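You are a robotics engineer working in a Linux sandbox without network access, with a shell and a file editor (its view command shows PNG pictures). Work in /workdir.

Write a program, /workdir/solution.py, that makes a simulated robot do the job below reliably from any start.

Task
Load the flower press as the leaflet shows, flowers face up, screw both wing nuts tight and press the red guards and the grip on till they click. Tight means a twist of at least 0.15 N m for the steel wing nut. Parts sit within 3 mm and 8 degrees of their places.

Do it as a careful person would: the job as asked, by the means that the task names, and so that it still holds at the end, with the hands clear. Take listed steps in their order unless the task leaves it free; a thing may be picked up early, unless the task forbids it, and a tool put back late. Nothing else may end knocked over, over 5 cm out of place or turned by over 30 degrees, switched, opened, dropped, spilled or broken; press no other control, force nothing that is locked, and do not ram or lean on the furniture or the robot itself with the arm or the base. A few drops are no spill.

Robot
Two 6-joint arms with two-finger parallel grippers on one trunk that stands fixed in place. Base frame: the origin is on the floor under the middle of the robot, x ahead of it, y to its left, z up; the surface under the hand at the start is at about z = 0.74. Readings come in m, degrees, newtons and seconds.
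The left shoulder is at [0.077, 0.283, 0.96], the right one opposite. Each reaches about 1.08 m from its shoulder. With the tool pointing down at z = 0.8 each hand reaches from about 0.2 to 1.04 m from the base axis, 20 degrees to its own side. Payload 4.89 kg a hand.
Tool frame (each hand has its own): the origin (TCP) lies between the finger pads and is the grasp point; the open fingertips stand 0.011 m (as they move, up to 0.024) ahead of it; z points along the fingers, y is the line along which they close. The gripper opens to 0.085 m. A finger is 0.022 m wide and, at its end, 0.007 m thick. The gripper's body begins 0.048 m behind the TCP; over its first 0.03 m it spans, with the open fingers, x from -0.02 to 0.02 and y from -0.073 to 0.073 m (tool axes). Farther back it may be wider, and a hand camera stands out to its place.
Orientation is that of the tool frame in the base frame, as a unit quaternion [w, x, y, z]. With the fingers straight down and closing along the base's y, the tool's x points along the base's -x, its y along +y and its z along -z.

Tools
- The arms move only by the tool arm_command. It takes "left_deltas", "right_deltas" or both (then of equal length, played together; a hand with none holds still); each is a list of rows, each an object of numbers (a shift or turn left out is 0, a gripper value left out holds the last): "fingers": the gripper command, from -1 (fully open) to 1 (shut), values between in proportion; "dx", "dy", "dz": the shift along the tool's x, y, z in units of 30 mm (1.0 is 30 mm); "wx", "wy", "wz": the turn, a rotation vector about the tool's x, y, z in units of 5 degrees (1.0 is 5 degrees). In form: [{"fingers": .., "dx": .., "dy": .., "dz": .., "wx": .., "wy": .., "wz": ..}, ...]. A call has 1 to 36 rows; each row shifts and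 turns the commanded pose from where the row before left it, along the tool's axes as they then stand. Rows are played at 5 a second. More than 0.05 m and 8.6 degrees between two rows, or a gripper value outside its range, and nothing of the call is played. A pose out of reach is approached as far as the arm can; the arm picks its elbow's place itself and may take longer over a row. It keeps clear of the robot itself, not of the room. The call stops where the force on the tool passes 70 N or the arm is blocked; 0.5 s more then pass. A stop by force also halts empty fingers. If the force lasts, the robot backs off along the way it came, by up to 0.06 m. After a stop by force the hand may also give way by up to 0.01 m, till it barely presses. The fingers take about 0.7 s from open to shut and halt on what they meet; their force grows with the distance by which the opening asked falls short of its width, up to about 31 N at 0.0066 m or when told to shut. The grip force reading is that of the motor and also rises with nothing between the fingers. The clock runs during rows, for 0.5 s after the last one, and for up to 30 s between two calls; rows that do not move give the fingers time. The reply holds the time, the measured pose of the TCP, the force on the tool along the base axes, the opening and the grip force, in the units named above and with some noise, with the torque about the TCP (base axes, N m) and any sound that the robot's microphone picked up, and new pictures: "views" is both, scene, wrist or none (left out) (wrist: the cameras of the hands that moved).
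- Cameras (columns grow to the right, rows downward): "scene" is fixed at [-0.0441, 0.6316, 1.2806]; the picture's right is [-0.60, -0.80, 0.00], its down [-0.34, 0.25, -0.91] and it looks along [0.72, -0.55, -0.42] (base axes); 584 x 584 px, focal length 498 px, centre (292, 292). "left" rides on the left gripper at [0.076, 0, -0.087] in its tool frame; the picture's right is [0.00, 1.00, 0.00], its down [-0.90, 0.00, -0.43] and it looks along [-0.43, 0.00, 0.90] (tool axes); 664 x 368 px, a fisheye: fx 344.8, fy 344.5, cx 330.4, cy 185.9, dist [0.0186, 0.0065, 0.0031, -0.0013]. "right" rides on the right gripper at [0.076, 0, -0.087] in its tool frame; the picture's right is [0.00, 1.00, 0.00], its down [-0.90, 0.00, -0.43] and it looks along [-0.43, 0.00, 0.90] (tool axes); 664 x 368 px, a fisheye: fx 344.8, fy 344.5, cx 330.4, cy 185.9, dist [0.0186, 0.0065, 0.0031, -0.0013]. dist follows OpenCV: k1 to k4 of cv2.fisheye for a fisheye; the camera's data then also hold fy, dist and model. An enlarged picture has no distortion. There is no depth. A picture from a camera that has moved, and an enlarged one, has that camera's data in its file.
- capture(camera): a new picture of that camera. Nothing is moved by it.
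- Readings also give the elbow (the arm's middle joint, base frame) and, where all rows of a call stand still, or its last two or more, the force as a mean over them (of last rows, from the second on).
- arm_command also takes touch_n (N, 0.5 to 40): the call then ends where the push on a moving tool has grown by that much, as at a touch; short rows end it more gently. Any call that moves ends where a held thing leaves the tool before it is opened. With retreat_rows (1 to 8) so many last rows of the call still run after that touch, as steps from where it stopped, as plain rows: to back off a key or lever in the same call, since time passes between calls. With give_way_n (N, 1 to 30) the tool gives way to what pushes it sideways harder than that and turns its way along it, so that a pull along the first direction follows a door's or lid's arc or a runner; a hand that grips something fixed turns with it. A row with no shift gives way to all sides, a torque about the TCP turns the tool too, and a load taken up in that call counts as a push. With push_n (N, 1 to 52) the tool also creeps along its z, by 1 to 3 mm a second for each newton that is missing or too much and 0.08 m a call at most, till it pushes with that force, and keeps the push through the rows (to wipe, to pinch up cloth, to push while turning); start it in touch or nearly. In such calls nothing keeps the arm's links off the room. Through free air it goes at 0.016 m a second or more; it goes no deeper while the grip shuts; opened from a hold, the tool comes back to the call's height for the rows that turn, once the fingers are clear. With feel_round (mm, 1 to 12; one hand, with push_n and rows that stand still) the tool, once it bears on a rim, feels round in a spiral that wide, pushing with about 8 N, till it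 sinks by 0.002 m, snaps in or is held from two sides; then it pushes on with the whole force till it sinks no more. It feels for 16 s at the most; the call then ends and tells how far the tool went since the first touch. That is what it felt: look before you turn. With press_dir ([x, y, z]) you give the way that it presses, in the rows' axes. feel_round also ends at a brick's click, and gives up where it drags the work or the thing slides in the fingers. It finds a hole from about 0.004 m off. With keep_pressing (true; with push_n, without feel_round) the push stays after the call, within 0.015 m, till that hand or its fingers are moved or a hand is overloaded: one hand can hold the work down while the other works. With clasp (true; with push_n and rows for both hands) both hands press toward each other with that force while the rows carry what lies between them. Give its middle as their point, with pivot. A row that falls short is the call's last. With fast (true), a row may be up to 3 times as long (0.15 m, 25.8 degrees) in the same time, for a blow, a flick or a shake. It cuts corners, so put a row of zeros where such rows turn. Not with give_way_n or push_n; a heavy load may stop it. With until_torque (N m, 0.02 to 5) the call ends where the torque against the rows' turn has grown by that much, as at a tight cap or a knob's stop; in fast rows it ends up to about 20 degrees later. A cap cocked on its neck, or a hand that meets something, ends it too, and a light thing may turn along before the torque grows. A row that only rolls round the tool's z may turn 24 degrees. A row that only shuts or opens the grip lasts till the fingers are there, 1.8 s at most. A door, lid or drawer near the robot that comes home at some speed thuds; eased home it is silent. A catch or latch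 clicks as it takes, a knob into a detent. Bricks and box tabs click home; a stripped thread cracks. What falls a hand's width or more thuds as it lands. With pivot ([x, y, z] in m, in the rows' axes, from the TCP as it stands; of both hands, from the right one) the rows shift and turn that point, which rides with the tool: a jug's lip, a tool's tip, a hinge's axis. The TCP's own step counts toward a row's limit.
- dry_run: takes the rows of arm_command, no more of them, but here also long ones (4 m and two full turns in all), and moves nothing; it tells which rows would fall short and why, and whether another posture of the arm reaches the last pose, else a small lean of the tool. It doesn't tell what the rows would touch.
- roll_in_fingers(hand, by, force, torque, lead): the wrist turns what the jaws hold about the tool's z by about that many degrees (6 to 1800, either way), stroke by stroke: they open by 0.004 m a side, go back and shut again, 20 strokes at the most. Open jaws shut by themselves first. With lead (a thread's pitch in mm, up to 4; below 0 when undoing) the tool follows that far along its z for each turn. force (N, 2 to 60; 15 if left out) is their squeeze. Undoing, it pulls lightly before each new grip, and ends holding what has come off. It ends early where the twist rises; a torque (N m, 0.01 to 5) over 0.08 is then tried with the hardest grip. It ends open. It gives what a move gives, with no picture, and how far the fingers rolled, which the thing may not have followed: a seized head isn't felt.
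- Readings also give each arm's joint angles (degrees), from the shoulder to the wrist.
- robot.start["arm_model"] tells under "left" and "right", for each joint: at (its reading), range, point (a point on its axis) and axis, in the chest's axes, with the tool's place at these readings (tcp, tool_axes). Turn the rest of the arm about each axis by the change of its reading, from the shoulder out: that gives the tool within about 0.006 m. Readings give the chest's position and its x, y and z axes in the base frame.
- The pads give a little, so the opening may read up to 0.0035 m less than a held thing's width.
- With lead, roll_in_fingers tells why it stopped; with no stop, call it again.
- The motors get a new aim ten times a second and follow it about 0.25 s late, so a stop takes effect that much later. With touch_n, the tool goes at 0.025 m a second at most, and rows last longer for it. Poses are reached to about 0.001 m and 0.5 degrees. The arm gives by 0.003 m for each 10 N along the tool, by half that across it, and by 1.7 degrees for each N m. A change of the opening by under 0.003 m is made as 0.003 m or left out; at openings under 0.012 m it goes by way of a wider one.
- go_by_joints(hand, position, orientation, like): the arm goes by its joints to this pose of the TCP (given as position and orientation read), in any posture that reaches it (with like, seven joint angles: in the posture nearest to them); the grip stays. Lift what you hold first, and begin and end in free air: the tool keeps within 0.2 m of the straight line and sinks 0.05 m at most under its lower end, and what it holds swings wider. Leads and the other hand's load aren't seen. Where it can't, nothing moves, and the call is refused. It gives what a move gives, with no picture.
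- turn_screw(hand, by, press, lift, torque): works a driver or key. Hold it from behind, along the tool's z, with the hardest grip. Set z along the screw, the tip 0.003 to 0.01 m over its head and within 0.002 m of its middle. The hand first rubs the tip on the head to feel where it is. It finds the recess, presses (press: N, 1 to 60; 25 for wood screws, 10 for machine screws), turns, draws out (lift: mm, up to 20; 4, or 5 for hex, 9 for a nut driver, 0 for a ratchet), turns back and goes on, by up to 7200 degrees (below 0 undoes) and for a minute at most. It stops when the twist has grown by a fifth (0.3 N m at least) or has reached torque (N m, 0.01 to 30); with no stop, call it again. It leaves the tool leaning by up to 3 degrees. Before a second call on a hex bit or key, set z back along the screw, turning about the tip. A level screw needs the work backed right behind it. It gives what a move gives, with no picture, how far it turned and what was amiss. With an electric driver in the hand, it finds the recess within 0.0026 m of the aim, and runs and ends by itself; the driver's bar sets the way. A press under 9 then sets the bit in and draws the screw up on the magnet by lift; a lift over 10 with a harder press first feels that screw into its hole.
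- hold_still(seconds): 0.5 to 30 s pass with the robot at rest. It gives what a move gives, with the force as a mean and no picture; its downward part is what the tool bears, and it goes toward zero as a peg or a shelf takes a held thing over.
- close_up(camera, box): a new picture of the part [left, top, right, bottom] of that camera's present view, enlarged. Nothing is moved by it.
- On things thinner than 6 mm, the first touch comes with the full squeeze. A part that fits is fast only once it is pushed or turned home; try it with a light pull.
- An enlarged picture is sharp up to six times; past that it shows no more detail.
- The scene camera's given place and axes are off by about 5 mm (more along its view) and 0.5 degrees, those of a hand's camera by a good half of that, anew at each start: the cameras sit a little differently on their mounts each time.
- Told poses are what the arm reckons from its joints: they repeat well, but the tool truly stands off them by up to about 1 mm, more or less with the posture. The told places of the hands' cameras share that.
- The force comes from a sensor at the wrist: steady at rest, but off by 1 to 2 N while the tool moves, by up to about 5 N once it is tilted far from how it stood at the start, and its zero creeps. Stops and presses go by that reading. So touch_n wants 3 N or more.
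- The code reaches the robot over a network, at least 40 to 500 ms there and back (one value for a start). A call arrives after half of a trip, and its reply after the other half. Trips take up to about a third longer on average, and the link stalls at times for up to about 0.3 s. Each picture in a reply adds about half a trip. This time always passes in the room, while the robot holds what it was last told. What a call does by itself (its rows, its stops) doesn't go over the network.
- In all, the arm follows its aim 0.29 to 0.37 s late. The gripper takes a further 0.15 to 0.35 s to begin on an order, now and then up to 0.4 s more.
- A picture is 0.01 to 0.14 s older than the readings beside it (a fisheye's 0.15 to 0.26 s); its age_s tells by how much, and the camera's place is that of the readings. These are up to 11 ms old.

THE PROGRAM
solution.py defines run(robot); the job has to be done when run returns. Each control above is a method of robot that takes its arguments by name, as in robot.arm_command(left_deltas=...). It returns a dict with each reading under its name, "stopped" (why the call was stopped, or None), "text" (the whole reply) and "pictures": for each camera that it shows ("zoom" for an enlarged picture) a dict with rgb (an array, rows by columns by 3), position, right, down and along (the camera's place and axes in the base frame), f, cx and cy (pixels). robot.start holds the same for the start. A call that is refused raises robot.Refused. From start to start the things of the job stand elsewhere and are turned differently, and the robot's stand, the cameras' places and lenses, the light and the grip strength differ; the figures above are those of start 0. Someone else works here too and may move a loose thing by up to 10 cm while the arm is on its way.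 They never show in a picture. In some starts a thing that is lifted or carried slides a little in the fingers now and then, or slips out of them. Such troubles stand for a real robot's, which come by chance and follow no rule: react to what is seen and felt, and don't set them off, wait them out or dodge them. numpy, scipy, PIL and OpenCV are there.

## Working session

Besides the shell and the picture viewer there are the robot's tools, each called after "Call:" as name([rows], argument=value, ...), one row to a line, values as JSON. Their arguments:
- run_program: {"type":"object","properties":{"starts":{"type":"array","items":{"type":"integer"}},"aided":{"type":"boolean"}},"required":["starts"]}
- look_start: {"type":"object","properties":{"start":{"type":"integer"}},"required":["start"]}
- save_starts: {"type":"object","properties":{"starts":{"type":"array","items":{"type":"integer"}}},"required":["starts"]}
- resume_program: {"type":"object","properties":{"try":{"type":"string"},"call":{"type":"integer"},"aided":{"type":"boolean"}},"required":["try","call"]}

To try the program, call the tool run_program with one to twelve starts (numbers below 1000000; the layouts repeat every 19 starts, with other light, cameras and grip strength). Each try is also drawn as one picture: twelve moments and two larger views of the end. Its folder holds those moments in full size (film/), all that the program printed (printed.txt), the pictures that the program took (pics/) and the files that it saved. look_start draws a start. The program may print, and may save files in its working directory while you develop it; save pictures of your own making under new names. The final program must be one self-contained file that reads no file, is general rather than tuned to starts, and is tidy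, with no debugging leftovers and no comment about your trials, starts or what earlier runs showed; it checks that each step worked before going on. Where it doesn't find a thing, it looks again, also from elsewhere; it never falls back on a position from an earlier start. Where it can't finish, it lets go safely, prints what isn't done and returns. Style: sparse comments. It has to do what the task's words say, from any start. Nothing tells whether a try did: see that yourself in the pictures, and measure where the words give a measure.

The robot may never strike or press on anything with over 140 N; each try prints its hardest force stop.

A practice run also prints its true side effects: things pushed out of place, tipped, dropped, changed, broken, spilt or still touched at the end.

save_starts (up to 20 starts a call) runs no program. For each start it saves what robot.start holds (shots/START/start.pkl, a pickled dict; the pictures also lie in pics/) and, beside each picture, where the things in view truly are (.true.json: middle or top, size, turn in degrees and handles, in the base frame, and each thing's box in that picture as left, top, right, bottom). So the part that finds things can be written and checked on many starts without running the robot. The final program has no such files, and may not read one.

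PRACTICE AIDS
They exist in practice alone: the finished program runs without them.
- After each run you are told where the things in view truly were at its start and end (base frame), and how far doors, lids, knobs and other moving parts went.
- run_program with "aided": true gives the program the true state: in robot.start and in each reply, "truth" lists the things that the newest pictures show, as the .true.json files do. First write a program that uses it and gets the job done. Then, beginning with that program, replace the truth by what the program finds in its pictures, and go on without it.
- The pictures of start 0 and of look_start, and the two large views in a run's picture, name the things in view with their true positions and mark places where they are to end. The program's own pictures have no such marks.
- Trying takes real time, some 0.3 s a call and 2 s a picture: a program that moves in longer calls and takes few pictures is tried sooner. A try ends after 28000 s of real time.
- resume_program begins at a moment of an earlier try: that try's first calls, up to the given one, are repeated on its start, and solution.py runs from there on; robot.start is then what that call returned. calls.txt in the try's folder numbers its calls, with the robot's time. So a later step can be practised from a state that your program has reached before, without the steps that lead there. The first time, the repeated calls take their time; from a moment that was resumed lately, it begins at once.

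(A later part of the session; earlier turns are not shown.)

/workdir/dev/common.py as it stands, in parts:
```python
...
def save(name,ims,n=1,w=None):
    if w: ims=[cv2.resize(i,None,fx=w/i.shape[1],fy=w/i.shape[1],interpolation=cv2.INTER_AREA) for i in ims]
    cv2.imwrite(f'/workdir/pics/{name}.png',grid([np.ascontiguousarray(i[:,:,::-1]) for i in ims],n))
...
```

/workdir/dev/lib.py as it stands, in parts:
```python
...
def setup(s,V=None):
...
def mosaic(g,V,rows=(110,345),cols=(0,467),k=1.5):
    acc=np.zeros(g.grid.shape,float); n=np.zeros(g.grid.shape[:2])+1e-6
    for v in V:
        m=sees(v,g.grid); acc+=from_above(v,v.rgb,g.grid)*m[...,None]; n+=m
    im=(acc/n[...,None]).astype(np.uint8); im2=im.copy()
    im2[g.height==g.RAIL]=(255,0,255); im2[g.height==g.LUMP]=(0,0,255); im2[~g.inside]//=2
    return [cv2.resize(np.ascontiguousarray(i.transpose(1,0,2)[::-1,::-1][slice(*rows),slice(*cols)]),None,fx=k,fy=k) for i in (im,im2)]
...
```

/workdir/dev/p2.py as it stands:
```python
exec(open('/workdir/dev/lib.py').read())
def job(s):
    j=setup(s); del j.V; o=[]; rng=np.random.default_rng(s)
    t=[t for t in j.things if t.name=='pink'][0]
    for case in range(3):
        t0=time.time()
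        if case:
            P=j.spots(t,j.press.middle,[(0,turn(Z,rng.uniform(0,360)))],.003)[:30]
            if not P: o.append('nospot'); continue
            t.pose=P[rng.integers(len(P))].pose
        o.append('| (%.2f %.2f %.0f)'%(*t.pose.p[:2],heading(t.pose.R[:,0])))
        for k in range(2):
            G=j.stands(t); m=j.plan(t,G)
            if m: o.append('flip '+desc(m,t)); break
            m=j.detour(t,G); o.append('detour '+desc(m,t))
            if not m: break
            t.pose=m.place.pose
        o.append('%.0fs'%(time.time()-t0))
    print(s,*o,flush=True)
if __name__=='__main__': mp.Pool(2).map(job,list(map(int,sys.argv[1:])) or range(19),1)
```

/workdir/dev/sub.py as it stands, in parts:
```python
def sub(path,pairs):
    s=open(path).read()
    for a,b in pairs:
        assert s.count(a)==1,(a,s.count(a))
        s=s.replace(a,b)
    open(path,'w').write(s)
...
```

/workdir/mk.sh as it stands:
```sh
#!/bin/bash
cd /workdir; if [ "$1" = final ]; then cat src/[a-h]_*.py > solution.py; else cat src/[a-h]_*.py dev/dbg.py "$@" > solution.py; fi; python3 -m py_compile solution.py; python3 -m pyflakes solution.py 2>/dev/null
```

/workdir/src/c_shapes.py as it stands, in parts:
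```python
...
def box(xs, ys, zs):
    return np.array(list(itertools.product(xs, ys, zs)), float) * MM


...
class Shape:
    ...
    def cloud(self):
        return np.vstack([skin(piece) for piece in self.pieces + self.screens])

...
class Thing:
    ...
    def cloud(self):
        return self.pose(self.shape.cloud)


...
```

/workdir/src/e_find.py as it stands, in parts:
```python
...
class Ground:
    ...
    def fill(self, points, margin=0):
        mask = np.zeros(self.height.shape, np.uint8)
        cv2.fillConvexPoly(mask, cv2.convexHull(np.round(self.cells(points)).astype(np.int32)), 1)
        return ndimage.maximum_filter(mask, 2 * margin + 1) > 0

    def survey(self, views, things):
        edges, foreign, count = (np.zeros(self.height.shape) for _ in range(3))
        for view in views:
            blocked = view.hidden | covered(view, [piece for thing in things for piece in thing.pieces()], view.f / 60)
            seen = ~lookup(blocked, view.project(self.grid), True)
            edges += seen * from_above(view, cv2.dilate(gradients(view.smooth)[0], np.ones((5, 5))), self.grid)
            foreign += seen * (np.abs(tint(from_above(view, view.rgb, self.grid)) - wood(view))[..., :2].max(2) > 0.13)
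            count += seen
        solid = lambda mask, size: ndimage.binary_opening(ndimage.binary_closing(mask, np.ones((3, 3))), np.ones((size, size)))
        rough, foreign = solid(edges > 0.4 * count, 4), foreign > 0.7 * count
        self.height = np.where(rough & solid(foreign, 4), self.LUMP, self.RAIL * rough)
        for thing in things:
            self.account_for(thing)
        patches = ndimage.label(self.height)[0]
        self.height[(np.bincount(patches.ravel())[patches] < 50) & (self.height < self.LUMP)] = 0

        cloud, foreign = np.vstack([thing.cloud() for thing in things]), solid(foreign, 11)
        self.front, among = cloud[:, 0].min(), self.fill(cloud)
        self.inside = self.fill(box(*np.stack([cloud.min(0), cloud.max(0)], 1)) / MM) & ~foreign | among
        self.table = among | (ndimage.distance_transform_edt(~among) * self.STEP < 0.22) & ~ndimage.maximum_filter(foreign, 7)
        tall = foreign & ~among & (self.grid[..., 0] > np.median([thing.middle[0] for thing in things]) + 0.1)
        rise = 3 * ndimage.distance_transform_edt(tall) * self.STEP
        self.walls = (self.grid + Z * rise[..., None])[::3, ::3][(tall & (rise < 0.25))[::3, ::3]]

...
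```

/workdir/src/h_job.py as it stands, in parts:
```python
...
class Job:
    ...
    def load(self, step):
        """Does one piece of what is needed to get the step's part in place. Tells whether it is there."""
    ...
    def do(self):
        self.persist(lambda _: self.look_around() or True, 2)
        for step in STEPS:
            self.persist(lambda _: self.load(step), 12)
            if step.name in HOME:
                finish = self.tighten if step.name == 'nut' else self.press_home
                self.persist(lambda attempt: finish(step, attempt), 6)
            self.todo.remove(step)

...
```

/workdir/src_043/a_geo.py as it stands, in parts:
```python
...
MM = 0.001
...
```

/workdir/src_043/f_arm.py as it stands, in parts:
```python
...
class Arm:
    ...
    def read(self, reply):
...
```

```bash
cd /workdir; for s in 4 10; do echo == $s; grep -v '^ *[0-9.]* #[0-9]* *\.' runs/046_start$s/log.txt | awk '/STAGE/{f=1} f' | cut -c1-200 | head -90; done; grep -n 'STAGE' -B4 -A3 runs/046_start3/log.txt | cut -c1-200
```

```text
== 4
 195.4 #81  STAGE Move[right c5.3 d9.5 drop0 to(928.0 -37.7 814.6 y90.0 t100.0)]
 195.4 #81  > take pink(846.0 -413.3 750.3 y-4.0 t0.1) q0.89 Move[right c5.3 d9.5 drop0 to(928.0 -37.7 814.6 y90.0 t100.0)]
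 201.3 #84   ~ take fit [v36] q0.99 d [-0.14 -0.32 -0.18] rot [ 0.2 -0.1  0. ]
 206.1 #86  ! take Trouble('something is in the way of the fingers at the pink')
 206.1 #86  > recover
 214.3 #91   ~ examine best_of [v37,v38] q0.89 d [-0.27  0.06 -0.25] rot [-0.1 -0.1  0. ]
 214.3 #91  = inspect True pink(845.7 -413.2 750.0 y-4.0 t0.2) q0.89
 214.3 #91  STAGE Move[right c5.8 d9.5 drop0 to(927.8 -37.7 814.6 y90.0 t100.0)]
 214.3 #91  > take pink(845.7 -413.2 750.0 y-4.0 t0.2) q0.89 Move[right c5.8 d9.5 drop0 to(927.8 -37.7 814.6 y90.0 t100.0)]
 220.5 #94   ~ take fit [v39] q0.98 d [ 0.41 -0.14  0.1 ] rot [ 0.2 -0.   0. ]
 225.2 #96  ! take Trouble('something is in the way of the fingers at the pink')
 225.2 #96  > recover
 233.6 #101   ~ examine best_of [v40,v41] q0.88 d [ 0.14 -0.12  0.04] rot [-0.2  0.  -0. ]
 233.6 #101  = inspect True pink(845.8 -413.4 750.0 y-4.0 t0.4) q0.88
 233.6 #101  STAGE Move[right c6.8 d9.5 drop0 to(927.9 -37.8 814.6 y90.0 t100.0)]
 233.6 #101  > take pink(845.8 -413.4 750.0 y-4.0 t0.4) q0.88 Move[right c6.8 d9.5 drop0 to(927.9 -37.8 814.6 y90.0 t100.0)]
 239.6 #104   ~ take fit [v42] q0.99 d [ 0.24 -0.06  0.35] rot [ 0.3 -0.   0. ]
 245.8 #106  = took pink(-36.1 -0.0 54.4 y-180.0 t144.9) q0.88 tool (785.5 -409.1 774.2 y-4 t35.1) w 0.0448
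 245.8 #106  > set_down right 
 251.8 #108   ~ see_load fit [v43] q0.93 d [-0.56 -0.14  0.03] rot [-0.1  0.2 -0.1]
 257.6 #110   = release pink(927.5 -37.5 815.0 y90.2 t100.5) q0.88 rel (125.2 28.2 75.0 y113.6 t100.5) tool (927.8 -72.3 870.2 y-90 t65.8)
 257.6 #110  = set_down pink(927.5 -37.5 815.0 y90.2 t100.5) q0.88
 257.6 #110  > load divider@0,16
 274.8 #115    ~ examine best_of [v44,v45] q0.81 d [ 0.25 -0.02  1.28] rot [ 4.   0.7 -0.1]
 274.8 #115   = inspect True divider(851.0 81.8 750.2 y6.4 t0.2) q0.81
 274.8 #115   > take divider(851.0 81.8 750.2 y6.4 t0.2) q0.81 Move[left c1.1 d9.5 drop9 to(801.4 -13.6 756.0 y-23.4 t0.0)]
 279.8 #118    ~ take fit [v46] q1.00 d [ 0.16 -0.04  0.08] rot [0.2 0.2 0. ]
 284.7 #120   ! take Trouble('something is in the way of the fingers at the divider')
 284.7 #120  ! load Trouble('something is in the way of the fingers at the divider')
 284.7 #120  > recover
 284.7 #120  > load divider@0,16
 294.5 #125    ~ examine best_of [v47,v48] q0.79 d [-0.01  0.23  0.07] rot [-0.1  0.1  0. ]
 294.5 #125   = inspect True divider(851.0 82.0 750.3 y6.4 t0.4) q0.79
 294.5 #125   > take divider(851.0 82.0 750.3 y6.4 t0.4) q0.79 Move[left c1.1 d9.5 drop9 to(801.4 -13.6 756.0 y-23.4 t0.0)]
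 299.5 #128    ~ take fit [v49] q1.00 d [-0.03 -0.32  0.02] rot [ 0.2  0.1 -0. ]
 305.8 #130   = took divider(-10.2 0.0 14.8 y179.6 t179.8) q0.79 tool (841.0 79.6 765.2 y6 t0.4) w 0.0448
 305.8 #130   > put_on divider@0,16 Move[left c1.1 d9.5 drop9 to(801.4 -13.6 756.0 y-23.4 t0.0)]
 308.6 #132    ~ see_load fit [v50] q0.82 d [ 0.31 -0.45  0.2 ] rot [ 0.2 -0.1 -0.1]
 308.6 #132    ~ fit_press fit [v50] q0.94 d [ 0.37  1.47 -0.06] rot [-0.  -0.   0.2]
 310.4 #134    ~ see_load fit [v51] q0.85 d [ 0.02  0.07 -0.11] rot [ 0.2 -0.   0. ]
 322.9 #140    = release divider(801.2 -12.8 764.6 y-23.2 t0.2) q0.79 rel (-0.2 -0.9 24.7 y0.0 t0.2) tool (791.6 -8.1 779.5 y-23 t0.7)
 322.9 #140  = load False
 322.9 #140  > load divider@0,16
 330.9 #145     ~ fit_press fit [v52,v53] q0.77 d [-0.19  0.05 -0.5 ] rot [-0. -0.  0.]
 330.9 #145    = press (801.6 -12.0 739.5 y-23.2 t0.0)
 330.9 #145    ~ see_part best_of [v52,v53] q0.75 d [-0.14 -0.55  1.8 ] rot [-4.2  1.8 -0.2]
 330.9 #145   = see_part divider(0.1 -0.7 16.0 y-0.2 t0.0) q0.75
 330.9 #145  = load True
 330.9 #145  > load pink@0,20
 339.8 #149    ~ examine best_of [v54,v55] q0.40 d [  0.   -16.09 -17.89] rot [  35.4 -107.8   92.4]
 339.8 #149   = inspect False pink(926.5 -55.8 794.9 y89.5 t43.5) q0.40
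 339.8 #149   > look_for_lost
 358.7 #157    > search [v56,v57,v58,v59] [14,36,60,95]
 404.1 #163      ~ examine best_of [v60,v61] q0.80 d [ 0.63 -2.06 -1.28] rot [-1.6  4.1  0.1]
 404.1 #163     = inspect True blank(928.1 -109.1 742.0 y89.9 t4.5) q0.80
 404.1 #163    = things missing {'pink': 1}
 412.1 #167    ~ examine best_of [v62,v63] q0.77 d [-0.6   0.18  0.25] rot [0.1 0.8 0.1]
 412.1 #167   = inspect True blank(927.5 -108.9 742.2 y90.0 t5.3) q0.77
 412.1 #167   > take blank(927.5 -108.9 742.2 y90.0 t5.3) q0.77 Move[right c5.7 d3.0 drop0 to(957.7 -99.5 814.6 y-0.0 t100.0)]
 417.6 #170    ~ take fit [v64] q0.18 d [-0.23  0.46 -0.04] rot [-0.1 -0.  -0.1]
 417.6 #170   ! take Trouble('the blank is not where it was')
 417.6 #170  ! load Trouble('the blank is not where it was')
 417.6 #170  > recover
 417.6 #170  > load pink@0,20
 427.8 #175    ~ examine best_of [v65,v66] q0.41 d [  6.38  -1.42 -17.01] rot [-0.8 38.9 -1. ]
 427.8 #175   = inspect False blank(932.6 -110.3 757.0 y89.3 t44.2) q0.41
 427.8 #175   > look_for_lost
 445.5 #183    > search [v67,v68,v69,v70] [14,36,60,95]
 482.9 #187      ~ examine best_of [v71,v72] q0.89 d [-0.38  0.14  0.09] rot [-0.  -0.1  0.1]
 482.9 #187     = inspect True blank(990.6 -113.8 740.1 y86.2 t0.0) q0.89
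 482.9 #187    = things missing {'pink': 1}
 491.3 #191    ~ examine best_of [v73,v74] q0.90 d [ 0.22 -0.18 -0.16] rot [-0. -0. -0.]
 491.3 #191   = inspect True blank(990.8 -113.9 740.1 y86.2 t0.1) q0.90
 491.3 #191   > take blank(990.8 -113.9 740.1 y86.2 t0.1) q0.90 Move[right c7.6 d2.5 drop0 to(957.4 -1.6 814.6 y60.0 t100.0)]
 497.4 #194    ~ take fit [v75] q0.88 d [-0.51  1.08  0.21] rot [-0.5  0.1  0.1]
 505.3 #197   = took blank(17.7 0.0 62.2 y0.9 t124.9) q0.90 tool (984.3 -173.6 762.0 y-93 t54.5) w 0.0452
 505.3 #197   > set_down right 
 511.8 #199    ~ see_load fit [v76] q0.86 d [-1.53  0.8  -0.32] rot [0.5 1.4 0.4]
 518.2 #202    = release blank(956.7 -2.1 814.5 y60.4 t100.1) q0.90 rel (138.7 70.3 75.0 y83.6 t100.1) tool (940.5 -29.3 871.2 y61 t45.3)
 518.2 #202   = set_down blank(956.7 -2.1 814.5 y60.4 t100.1) q0.90
 518.2 #202  = load False
 518.2 #202  > load pink@0,20
 526.6 #207    ~ examine best_of [v77,v78] q0.26 d [4.26 8.7  5.97] rot [-12.2   8.5   2.8]
 526.6 #207   = inspect False blank(961.5 7.2 820.0 y-136.4 t85.2) q0.26
 526.6 #207   > look_for_lost
 545.4 #215    > search [v79,v80,v81,v82] [14,36,60,95]
 582.6 #219      ~ examine best_of [v83,v84] q0.83 d [ 0.22  0.01 -0.  ] rot [0.1 0.3 0. ]
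 582.6 #219     = inspect True pink(921.0 -66.2 740.2 y60.5 t0.3) q0.83
 582.6 #219    = things missing {}
 591.0 #223    ~ examine best_of [v85,v86] q0.83 d [ 0.   -0.02 -0.18] rot [-0.  -0.1  0. ]
== 10
 197.7 #84  STAGE Move[right c3.4 d9.5 drop0 to(722.2 -194.1 814.6 y-90.0 t100.0)]
 197.7 #84  > take pink(824.3 -260.4 749.3 y1.3 t0.1) q0.88 Move[right c3.4 d9.5 drop0 to(722.2 -194.1 814.6 y-90.0 t100.0)]
 202.9 #87   ~ take fit [v37] q0.99 d [0.21 0.05 0.3 ] rot [-0.1  0.1 -0. ]
 208.6 #89  = took pink(-37.4 -0.0 46.7 y179.8 t144.8) q0.88 tool (767.0 -261.7 766.3 y1 t35.2) w 0.0447
 208.6 #89  > set_down right 
 214.4 #91   ~ see_load fit [v38] q0.93 d [ 0.03 -0.52 -0.48] rot [-0.   0.2 -0. ]
 220.2 #94   = release pink(721.7 -194.4 813.6 y-90.4 t100.1) q0.88 rel (171.2 201.8 74.4 y69.7 t100.1) tool (721.4 -167.5 867.8 y90 t64.9)
 220.2 #94  = set_down pink(721.7 -194.4 813.6 y-90.4 t100.1) q0.88
 220.2 #94  > load divider@0,16
 236.4 #99    ~ examine best_of [v39,v40] q0.78 d [ 0.38 -0.49 -1.3 ] rot [ 4.5 -0.3  0.3]
 236.4 #99   = inspect True divider(726.5 207.0 745.8 y-3.6 t4.0) q0.78
 236.4 #99   > take divider(726.5 207.0 745.8 y-3.6 t4.0) q0.78 Move[left c0.9 d8.6 drop8 to(814.0 53.6 755.2 y19.9 t0.0)]
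 241.3 #102    ~ take fit [v41] q1.00 d [ 0.12  0.03 -0.22] rot [0.1 0.1 0. ]
 248.7 #105   = took divider(9.8 -0.0 15.7 y179.9 t179.6) q0.78 tool (735.4 207.4 761.9 y-4 t4.1) w 0.0447
 248.7 #105   > put_on divider@0,16 Move[left c0.9 d8.6 drop8 to(814.0 53.6 755.2 y19.9 t0.0)]
 251.4 #107    ~ see_load fit [v42] q0.93 d [-0.19 -0.18 -0.57] rot [ 0.9 -0.2  0.2]
 251.4 #107    ~ fit_press fit [v42] q0.93 d [ 0.26  0.43 -0.03] rot [ 0. -0.  0.]
 252.8 #109    ~ see_load fit [v43] q0.86 d [ 0.05 -0.29  0.04] rot [-0.3  0.2 -0.1]
 264.3 #115    = release divider(814.5 54.5 764.0 y20.1 t0.4) q0.78 rel (-0.4 -0.4 24.1 y-179.8 t0.4) tool (823.8 58.3 780.3 y20 t0.2)
 264.3 #115  = load False
 264.3 #115  > load divider@0,16
 272.1 #120     ~ fit_press fit [v44,v45] q0.83 d [-0.12 -0.37 -0.32] rot [-0.  0.  0.]
 272.1 #120    = press (814.1 53.6 739.7 y-160.0 t0.0)
 272.1 #120    ~ see_part best_of [v44,v45] q0.68 d [-0.25  0.86  1.25] rot [ 2.   2.  -0.6]
 272.1 #120   = see_part divider(-0.0 -1.0 16.0 y179.4 t0.0) q0.68
 272.1 #120  = load True
 272.1 #120  > load pink@0,20
 286.1 #126    ~ examine best_of [v46,v47] q0.41 d [10.58 10.46  8.96] rot [-54.5 -79.5 -68.5]
 286.1 #126   = inspect False pink(730.8 -181.7 822.8 y-88.4 t80.8) q0.41
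 286.1 #126   > look_for_lost
 306.3 #134    > search [v48,v49,v50,v51] [14]
 323.6 #138      ~ examine best_of [v52,v53] q0.85 d [-0.11 -0.07 -0.75] rot [ 0.1 -0.5  0. ]
 323.6 #138     = inspect True blank(721.3 -121.7 740.2 y90.0 t0.5) q0.85
 323.6 #138    = things missing {'pink': 1}
 332.2 #142    ~ examine best_of [v54,v55] q0.84 d [ 0.16 -0.01 -1.15] rot [-0.1  0.8 -0.1]
 332.2 #142   = inspect True blank(721.4 -121.8 740.2 y89.9 t0.3) q0.84
 332.2 #142   > take blank(721.4 -121.8 740.2 y89.9 t0.3) q0.84 Move[right c4.9 d2.8 drop0 to(715.7 -27.0 814.6 y90.0 t100.0)]
 336.6 #145    ~ take fit [v56] q1.00 d [-0.7   0.36 -0.64] rot [-0.4 -0.2  0. ]
 344.0 #148   = took blank(31.7 -0.0 51.2 y0.1 t145.0) q0.84 tool (721.8 -176.6 763.7 y-90 t34.6) w 0.0447
 344.0 #148   > set_down right 
 351.2 #150    ~ see_load fit [v57] q0.92 d [ 0.45  1.9  -0.18] rot [ 2.2 -0.5  0. ]
 355.8 #152    = release blank(716.4 -27.3 813.4 y89.4 t100.2) q0.84 rel (119.5 42.7 73.7 y-110.5 t100.2) tool (716.3 -60.5 865.1 y90 t62.8)
 355.8 #152   = set_down blank(716.4 -27.3 813.4 y89.4 t100.2) q0.84
 355.8 #152  = load False
 355.8 #152  > load pink@0,20
 365.5 #157    ~ examine best_of [v58,v59] q0.34 d [ -9.45 -14.74  -4.73] rot [  32.7 -115.    94.7]
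 365.5 #157   = inspect False blank(705.0 -43.7 807.9 y90.4 t36.9) q0.34
 365.5 #157   > look_for_lost
 385.7 #165    > search [v60,v61,v62,v63] [14,36,60,95]
 423.1 #169      ~ examine best_of [v64,v65] q0.84 d [-0.21  0.05 -1.08] rot [ 0.2 -0.   0.1]
 423.1 #169     = inspect True pink(716.3 -101.2 740.1 y-89.7 t0.2) q0.84
 423.1 #169    = things missing {}
 431.8 #173    ~ examine best_of [v66,v67] q0.82 d [-0.27  0.02 -0.85] rot [-0.  -1.6 -0. ]
 431.8 #173   = inspect True pink(716.1 -101.2 740.6 y-89.7 t1.4) q0.82
 431.8 #173   > take pink(716.1 -101.2 740.6 y-89.7 t1.4) q0.82 Move[left c2.2 d2.9 drop2 to(814.1 53.6 759.6 y20.0 t0.0)]
 446.1 #179    ~ take fit [v68] q1.00 d [ 0.11 -1.67 -0.82] rot [ 0.3  0.4 -0.2]
 453.2 #182   = took pink(10.3 0.0 21.6 y179.9 t179.9) q0.82 tool (715.6 -113.2 761.3 y-90 t0.9) w 0.0447
 453.2 #182   > put_on pink@0,20 Move[left c2.2 d2.9 drop2 to(814.1 53.6 759.6 y20.0 t0.0)]
 458.2 #184    ~ see_load fit [v69] q0.97 d [-0.09 -0.43 -0.48] rot [-0.2 -0.2 -0.2]
 458.2 #184    ~ fit_press fit [v69] q0.90 d [ 0.07  0.41 -0.  ] rot [0. 0. 0.]
 459.6 #186    ~ see_load fit [v70] q0.92 d [-0.02 -0.03 -0.09] rot [-0.3 -0.2 -0. ]
 472.2 #193    = release pink(813.9 54.3 762.6 y19.8 t0.3) q0.82 rel (0.2 -0.3 22.6 y179.8 t0.3) tool (823.7 58.2 785.0 y20 t0.4)
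 472.2 #193  = load False
 472.2 #193  > load pink@0,20
 480.0 #198     ~ fit_press fit [v71,v72] q0.66 d [ 0.24 -0.88 -0.72] rot [-0.  -0.   0.1]
 480.0 #198    = press (814.4 53.2 739.3 y-160.0 t0.0)
 480.0 #198    ~ see_part best_of [v71,v72] q0.83 d [-0.39  0.98  0.64] rot [-0.4  0.2 -0.2]
 480.0 #198   = see_part pink(0.0 -1.0 20.0 y179.8 t0.0) q0.83
 480.0 #198  = load True
 480.0 #198  > withdraw
 480.0 #198   > recover
25-      grip(531.4 -55.6 751.8 y164.2 t84.5) q0.47 
26-      base(681.9 43.6 741.0 y84.0 t0.6) q0.76 missing {}
27- 158.9 #66   ~ examine best_of [v30,v31] q0.84 d [ 0.01 -0.09  0.17] rot [-0.1  0.4 -0.2]
28- 158.9 #66  = inspect True pink(672.6 -315.1 750.4 y0.8 t0.8) q0.84
29: 158.9 #66  STAGE None
30- 158.9 #66  = detour None
31- 158.9 #66  > take pink(672.6 -315.1 750.4 y0.8 t0.8) q0.84 None
32- 158.9 #66  ! take AttributeError("'NoneType' object has no attribute 'arm'")
```

View /workdir/runs/046_start4/film.png

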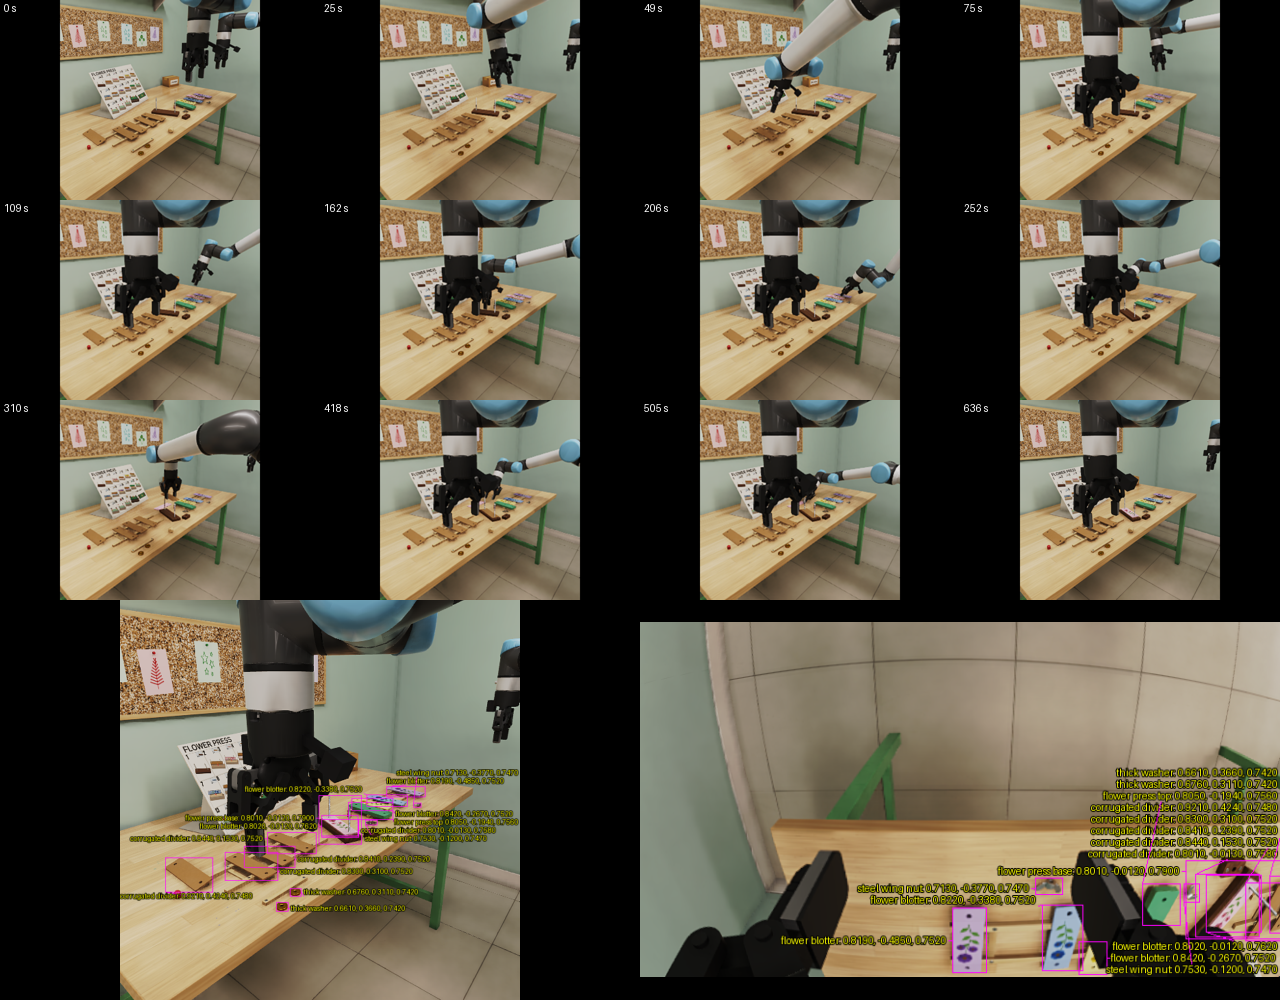

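```bash
cd /workdir; grep -E '#(8[4-6]|9[4-6]|10[4-6]|11[8-9]|120|12[89]|130) ' runs/046_start4/log.txt | cut -c1-330; cat src/c_shapes.py | tail -50
```

```text
 201.3 #84   ~ take fit [v36] q0.99 d [-0.14 -0.32 -0.18] rot [ 0.2 -0.1  0. ]
 204.8 #85   . r {'touch_n': 4} [ 786.1 -407.8  772.6] F [-1.2, -0.1, 0.3] M [-0.07, -0.17, 0.04] w 0.0553 stopped in row 13 (right hand): the force on the tool changed by as much as was asked; the commanded pose now lies on the row's line, as far along as 
 206.1 #86  ! take Trouble('something is in the way of the fingers at the pink')
 206.1 #86  > recover
 220.5 #94   ~ take fit [v39] q0.98 d [ 0.41 -0.14  0.1 ] rot [ 0.2 -0.   0. ]
 223.9 #95   . r {'touch_n': 4} [ 782.8 -407.9  772. ] F [0.1, 0.3, 0.1] M [-0.11, -0.14, 0.02] w 0.0553 stopped in row 12 (right hand): the force on the tool changed by as much as was asked; the commanded pose now lies on the row's line, as far along as 
 225.2 #96  ! take Trouble('something is in the way of the fingers at the pink')
 225.2 #96  > recover
 239.6 #104   ~ take fit [v42] q0.99 d [ 0.24 -0.06  0.35] rot [ 0.3 -0.   0. ]
 243.2 #105   . r {'touch_n': 4} [ 785.1 -407.6  772.8] F [-0.1, -0.2, -0.3] M [-0.01, -0.14, 0.04] w 0.0553 stopped in row 13 (right hand): the force on the tool changed by as much as was asked; the commanded pose now lies on the row's line, as far along as 
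 245.8 #106  = took pink(-36.1 -0.0 54.4 y-180.0 t144.9) q0.88 tool (785.5 -409.1 774.2 y-4 t35.1) w 0.0448
 245.8 #106  > set_down right 
 279.8 #118    ~ take fit [v46] q1.00 d [ 0.16 -0.04  0.08] rot [0.2 0.2 0. ]
 283.5 #119    . l {'touch_n': 4} [860.3  82.5 770.7] F [-0.4, -0.4, 0.8] M [0.09, -0.1, 0.03] w 0.0553 stopped in row 14 (left hand): the force on the tool changed by as much as was asked; the commanded pose now lies on the row's line, as far along as t
 284.7 #120   ! take Trouble('something is in the way of the fingers at the divider')
 284.7 #120  ! load Trouble('something is in the way of the fingers at the divider')
 284.7 #120  > recover
 284.7 #120  > load divider@0,16
 299.5 #128    ~ take fit [v49] q1.00 d [-0.03 -0.32  0.02] rot [ 0.2  0.1 -0. ]
 305.8 #130   = took divider(-10.2 0.0 14.8 y179.6 t179.8) q0.79 tool (841.0 79.6 765.2 y6 t0.4) w 0.0448
 305.8 #130   > put_on divider@0,16 Move[left c1.1 d9.5 drop9 to(801.4 -13.6 756.0 y-23.4 t0.0)]
    'guard': Shape([lathe((7, 0), (7, 13), (4, 16))], [ring(4, 16), ring(3, 0)]),
    'grip': Shape([lathe((3, 0), (3.9, 1), (3.9, 10)), lathe((8, 10), (8, 18.2)),
                   lathe((8, 18.2), (14, 22.2), (14, 30), (9.3, 35))], [ring(9.3, 35)]),
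}
SHAPES['head'] = Shape(SHAPES['grip'].pieces[1:], SHAPES['grip'].rims)


class Thing:
    def __init__(self, kind, pose, name=None, quality=0.0):
        self.kind, self.pose, self.name, self.quality = kind, pose, name or kind, quality
        self.shape, self.step = SHAPES[kind], None

    @property
    def middle(self):
        return self.pose(self.shape.middle)

    def at(self, pose):
        other = copy.copy(self)
        other.pose = pose
        return other

    def pieces(self):
        return [self.pose(piece) for piece in self.shape.pieces + self.shape.screens]

    def cloud(self):
        return self.pose(self.shape.cloud)


def finger_reach(opening):
    """How far the fingertips stand ahead of the TCP."""
    return 0.011 + 0.0572 * (np.sqrt(1 - ((opening / 2 - 0.0052) / 0.0572) ** 2) - 0.758)


# The hand as boxes: x range, y range and z range in the tool frame.
BODY = np.array([((-20, 20), (-42, 42), (-99, -47)), ((-40, 40), (-40, 40), (-300, -98)), ((-54, -29), (-14, 14), (-118, -80)),
                 ((38, 70), (-8, 8), (-124, -100)), ((62, 98), (-14, 14), (-113, -79))], float)


def finger_boxes(opening):
    half, tip, boxes = opening / 2 / MM, finger_reach(opening) / MM, []
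    for s in (-1, 1):
        boxes += [((-11, 11), sorted((s * half, s * (half + 7.5))), (tip - 38, tip)),
                  ((-9, 9), sorted((s * half, s * (half + 14))), (tip - 38, tip - 7)),
                  ((-14, 14), sorted((s * half, s * (half + 31))), (-75, tip - 36)),
                  ((-14, 14), sorted((s * 40, s * (63 + half / 4))), (-82, -50))]
    return np.array(boxes)


def gripper_boxes(opening):
    return np.vstack([BODY, finger_boxes(opening)])
```

```bash
cd /workdir; cat dev/sub.py; cat > dev/e21.py <<'E'
exec(open('/workdir/dev/lib.py').read())
def job(s):
    j=setup(s); a,b=mosaic(j.ground,j.V,rows=(90,345),k=0.9)
    return b
if __name__=='__main__':
    S=list(map(int,sys.argv[1:])); R=mp.Pool(2).map(job,S,1)
    while len(R)%3: R.append(R[0]*0)
    Image.fromarray(np.vstack([np.hstack(R[i:i+3]) for i in range(0,len(R),3)])).save('/workdir/pics/m.png')
E
python3 - <<'E'
exec(open('/workdir/dev/sub.py').read())
sub('/workdir/src/e_find.py',[("""        self.inside = self.fill(box(*np.stack([cloud.min(0), cloud.max(0)], 1)) / MM) & ~foreign | among
""","""        around = np.stack([cloud.min(0) / MM - [0, 20, 0], cloud.max(0) / MM + [70, 20, 0]], 1)
        self.inside = self.fill(box(*around)) & ~ndimage.maximum_filter(foreign, 17) | among
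""")])
sub('/workdir/src/h_job.py',[("self.load(step), 12)","self.load(step), 16)")])
E
./mk.sh; OMP_NUM_THREADS=1 python3 dev/e21.py 0 1 2 3 5 7 9 12 15 16 17 18
```

```text
def sub(path,pairs):
    s=open(path).read()
    for a,b in pairs:
        assert s.count(a)==1,(a,s.count(a))
        s=s.replace(a,b)
    open(path,'w').write(s)
def between(path,a,b,new):
    s=open(path).read(); i=s.index(a); j=s.index(b,i+1)
    open(path,'w').write(s[:i]+new+s[j:])Traceback (most recent call last):
  File "/workdir/dev/e21.py", line 8, in <module>
    Image.fromarray(np.vstack([np.hstack(R[i:i+3]) for i in range(0,len(R),3)])).save('/workdir/pics/m.png')
    ^^^^^
NameError: name 'Image' is not defined. Did you mean: 'ndimage'?
```

View /workdir/pics/m.png

```text
The path /workdir/pics/m.png does not exist. Please provide a valid path.
```

```bash
cd /workdir; sed -i 's/^def job/from PIL import Image\ndef job/' dev/e21.py; OMP_NUM_THREADS=1 python3 dev/e21.py 0 1 2 3 5 7 9 12 15 16 17 18
```

```text
(no output)
```

View /workdir/pics/m.png

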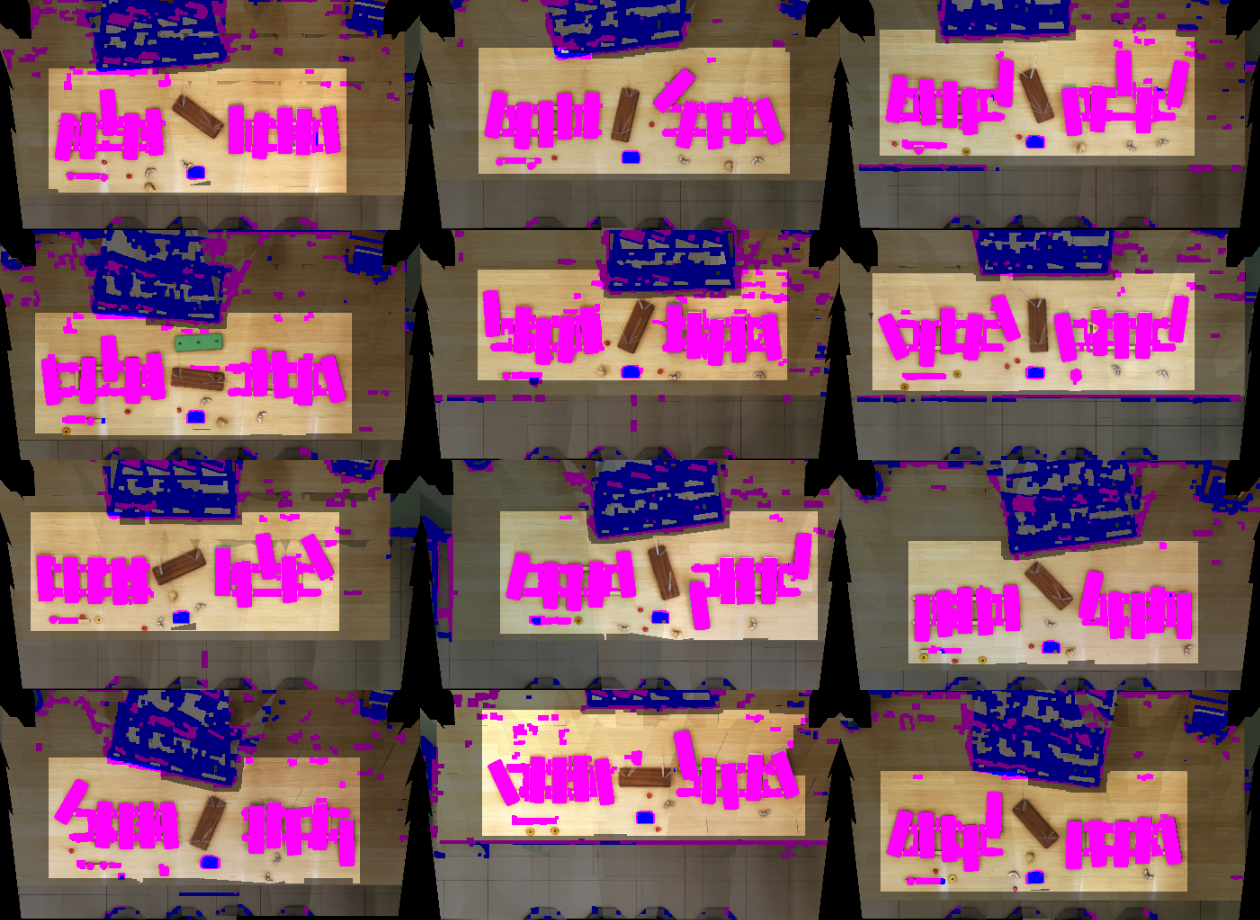

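```bash
cd /workdir; time OMP_NUM_THREADS=1 python3 dev/p2.py 2 3 5 7 13 15
```

```text
3 | (0.67 -0.31 1) flip r4.3/35>65 0s nospot | (0.80 0.22 85) flip l5.6/35>65 0s
2 | (0.82 -0.31 -2) flip r5.0/35>65 0s | (0.98 0.02 94) detour None 0s | (0.77 0.14 -67) flip l5.2/35>65 0s
7 | (0.83 -0.31 -3) flip r5.8/35>65 0s | (0.97 0.33 -135) flip l9.1/55>45 0s | (0.98 0.19 -81) flip l7.2/35>65 0s
5 | (0.82 -0.36 1) detour None 0s | (0.74 0.13 -70) detour l7.1/0>0 flip l6.4/35>65 1s nospot
15 | (0.68 -0.36 -1) flip r5.0/35>65 0s | (0.84 0.23 -111) flip l4.8/35>65 0s | (0.85 0.28 124) flip l4.8/35>65 0s
13 | (0.73 -0.36 -3) flip r4.7/35>65 0s | (0.91 -0.19 -49) detour r3.9/0>0 flip r5.5/35>65 2s | (0.87 0.25 -68) detour l3.6/0>0 flip l5.7/35>65 1s
real	0m8.093s
user	0m12.667s
sys	0m0.348s
```

```bash
cd /workdir; ./mk.sh; cp -r src src_047
```

```text
(no output)
```

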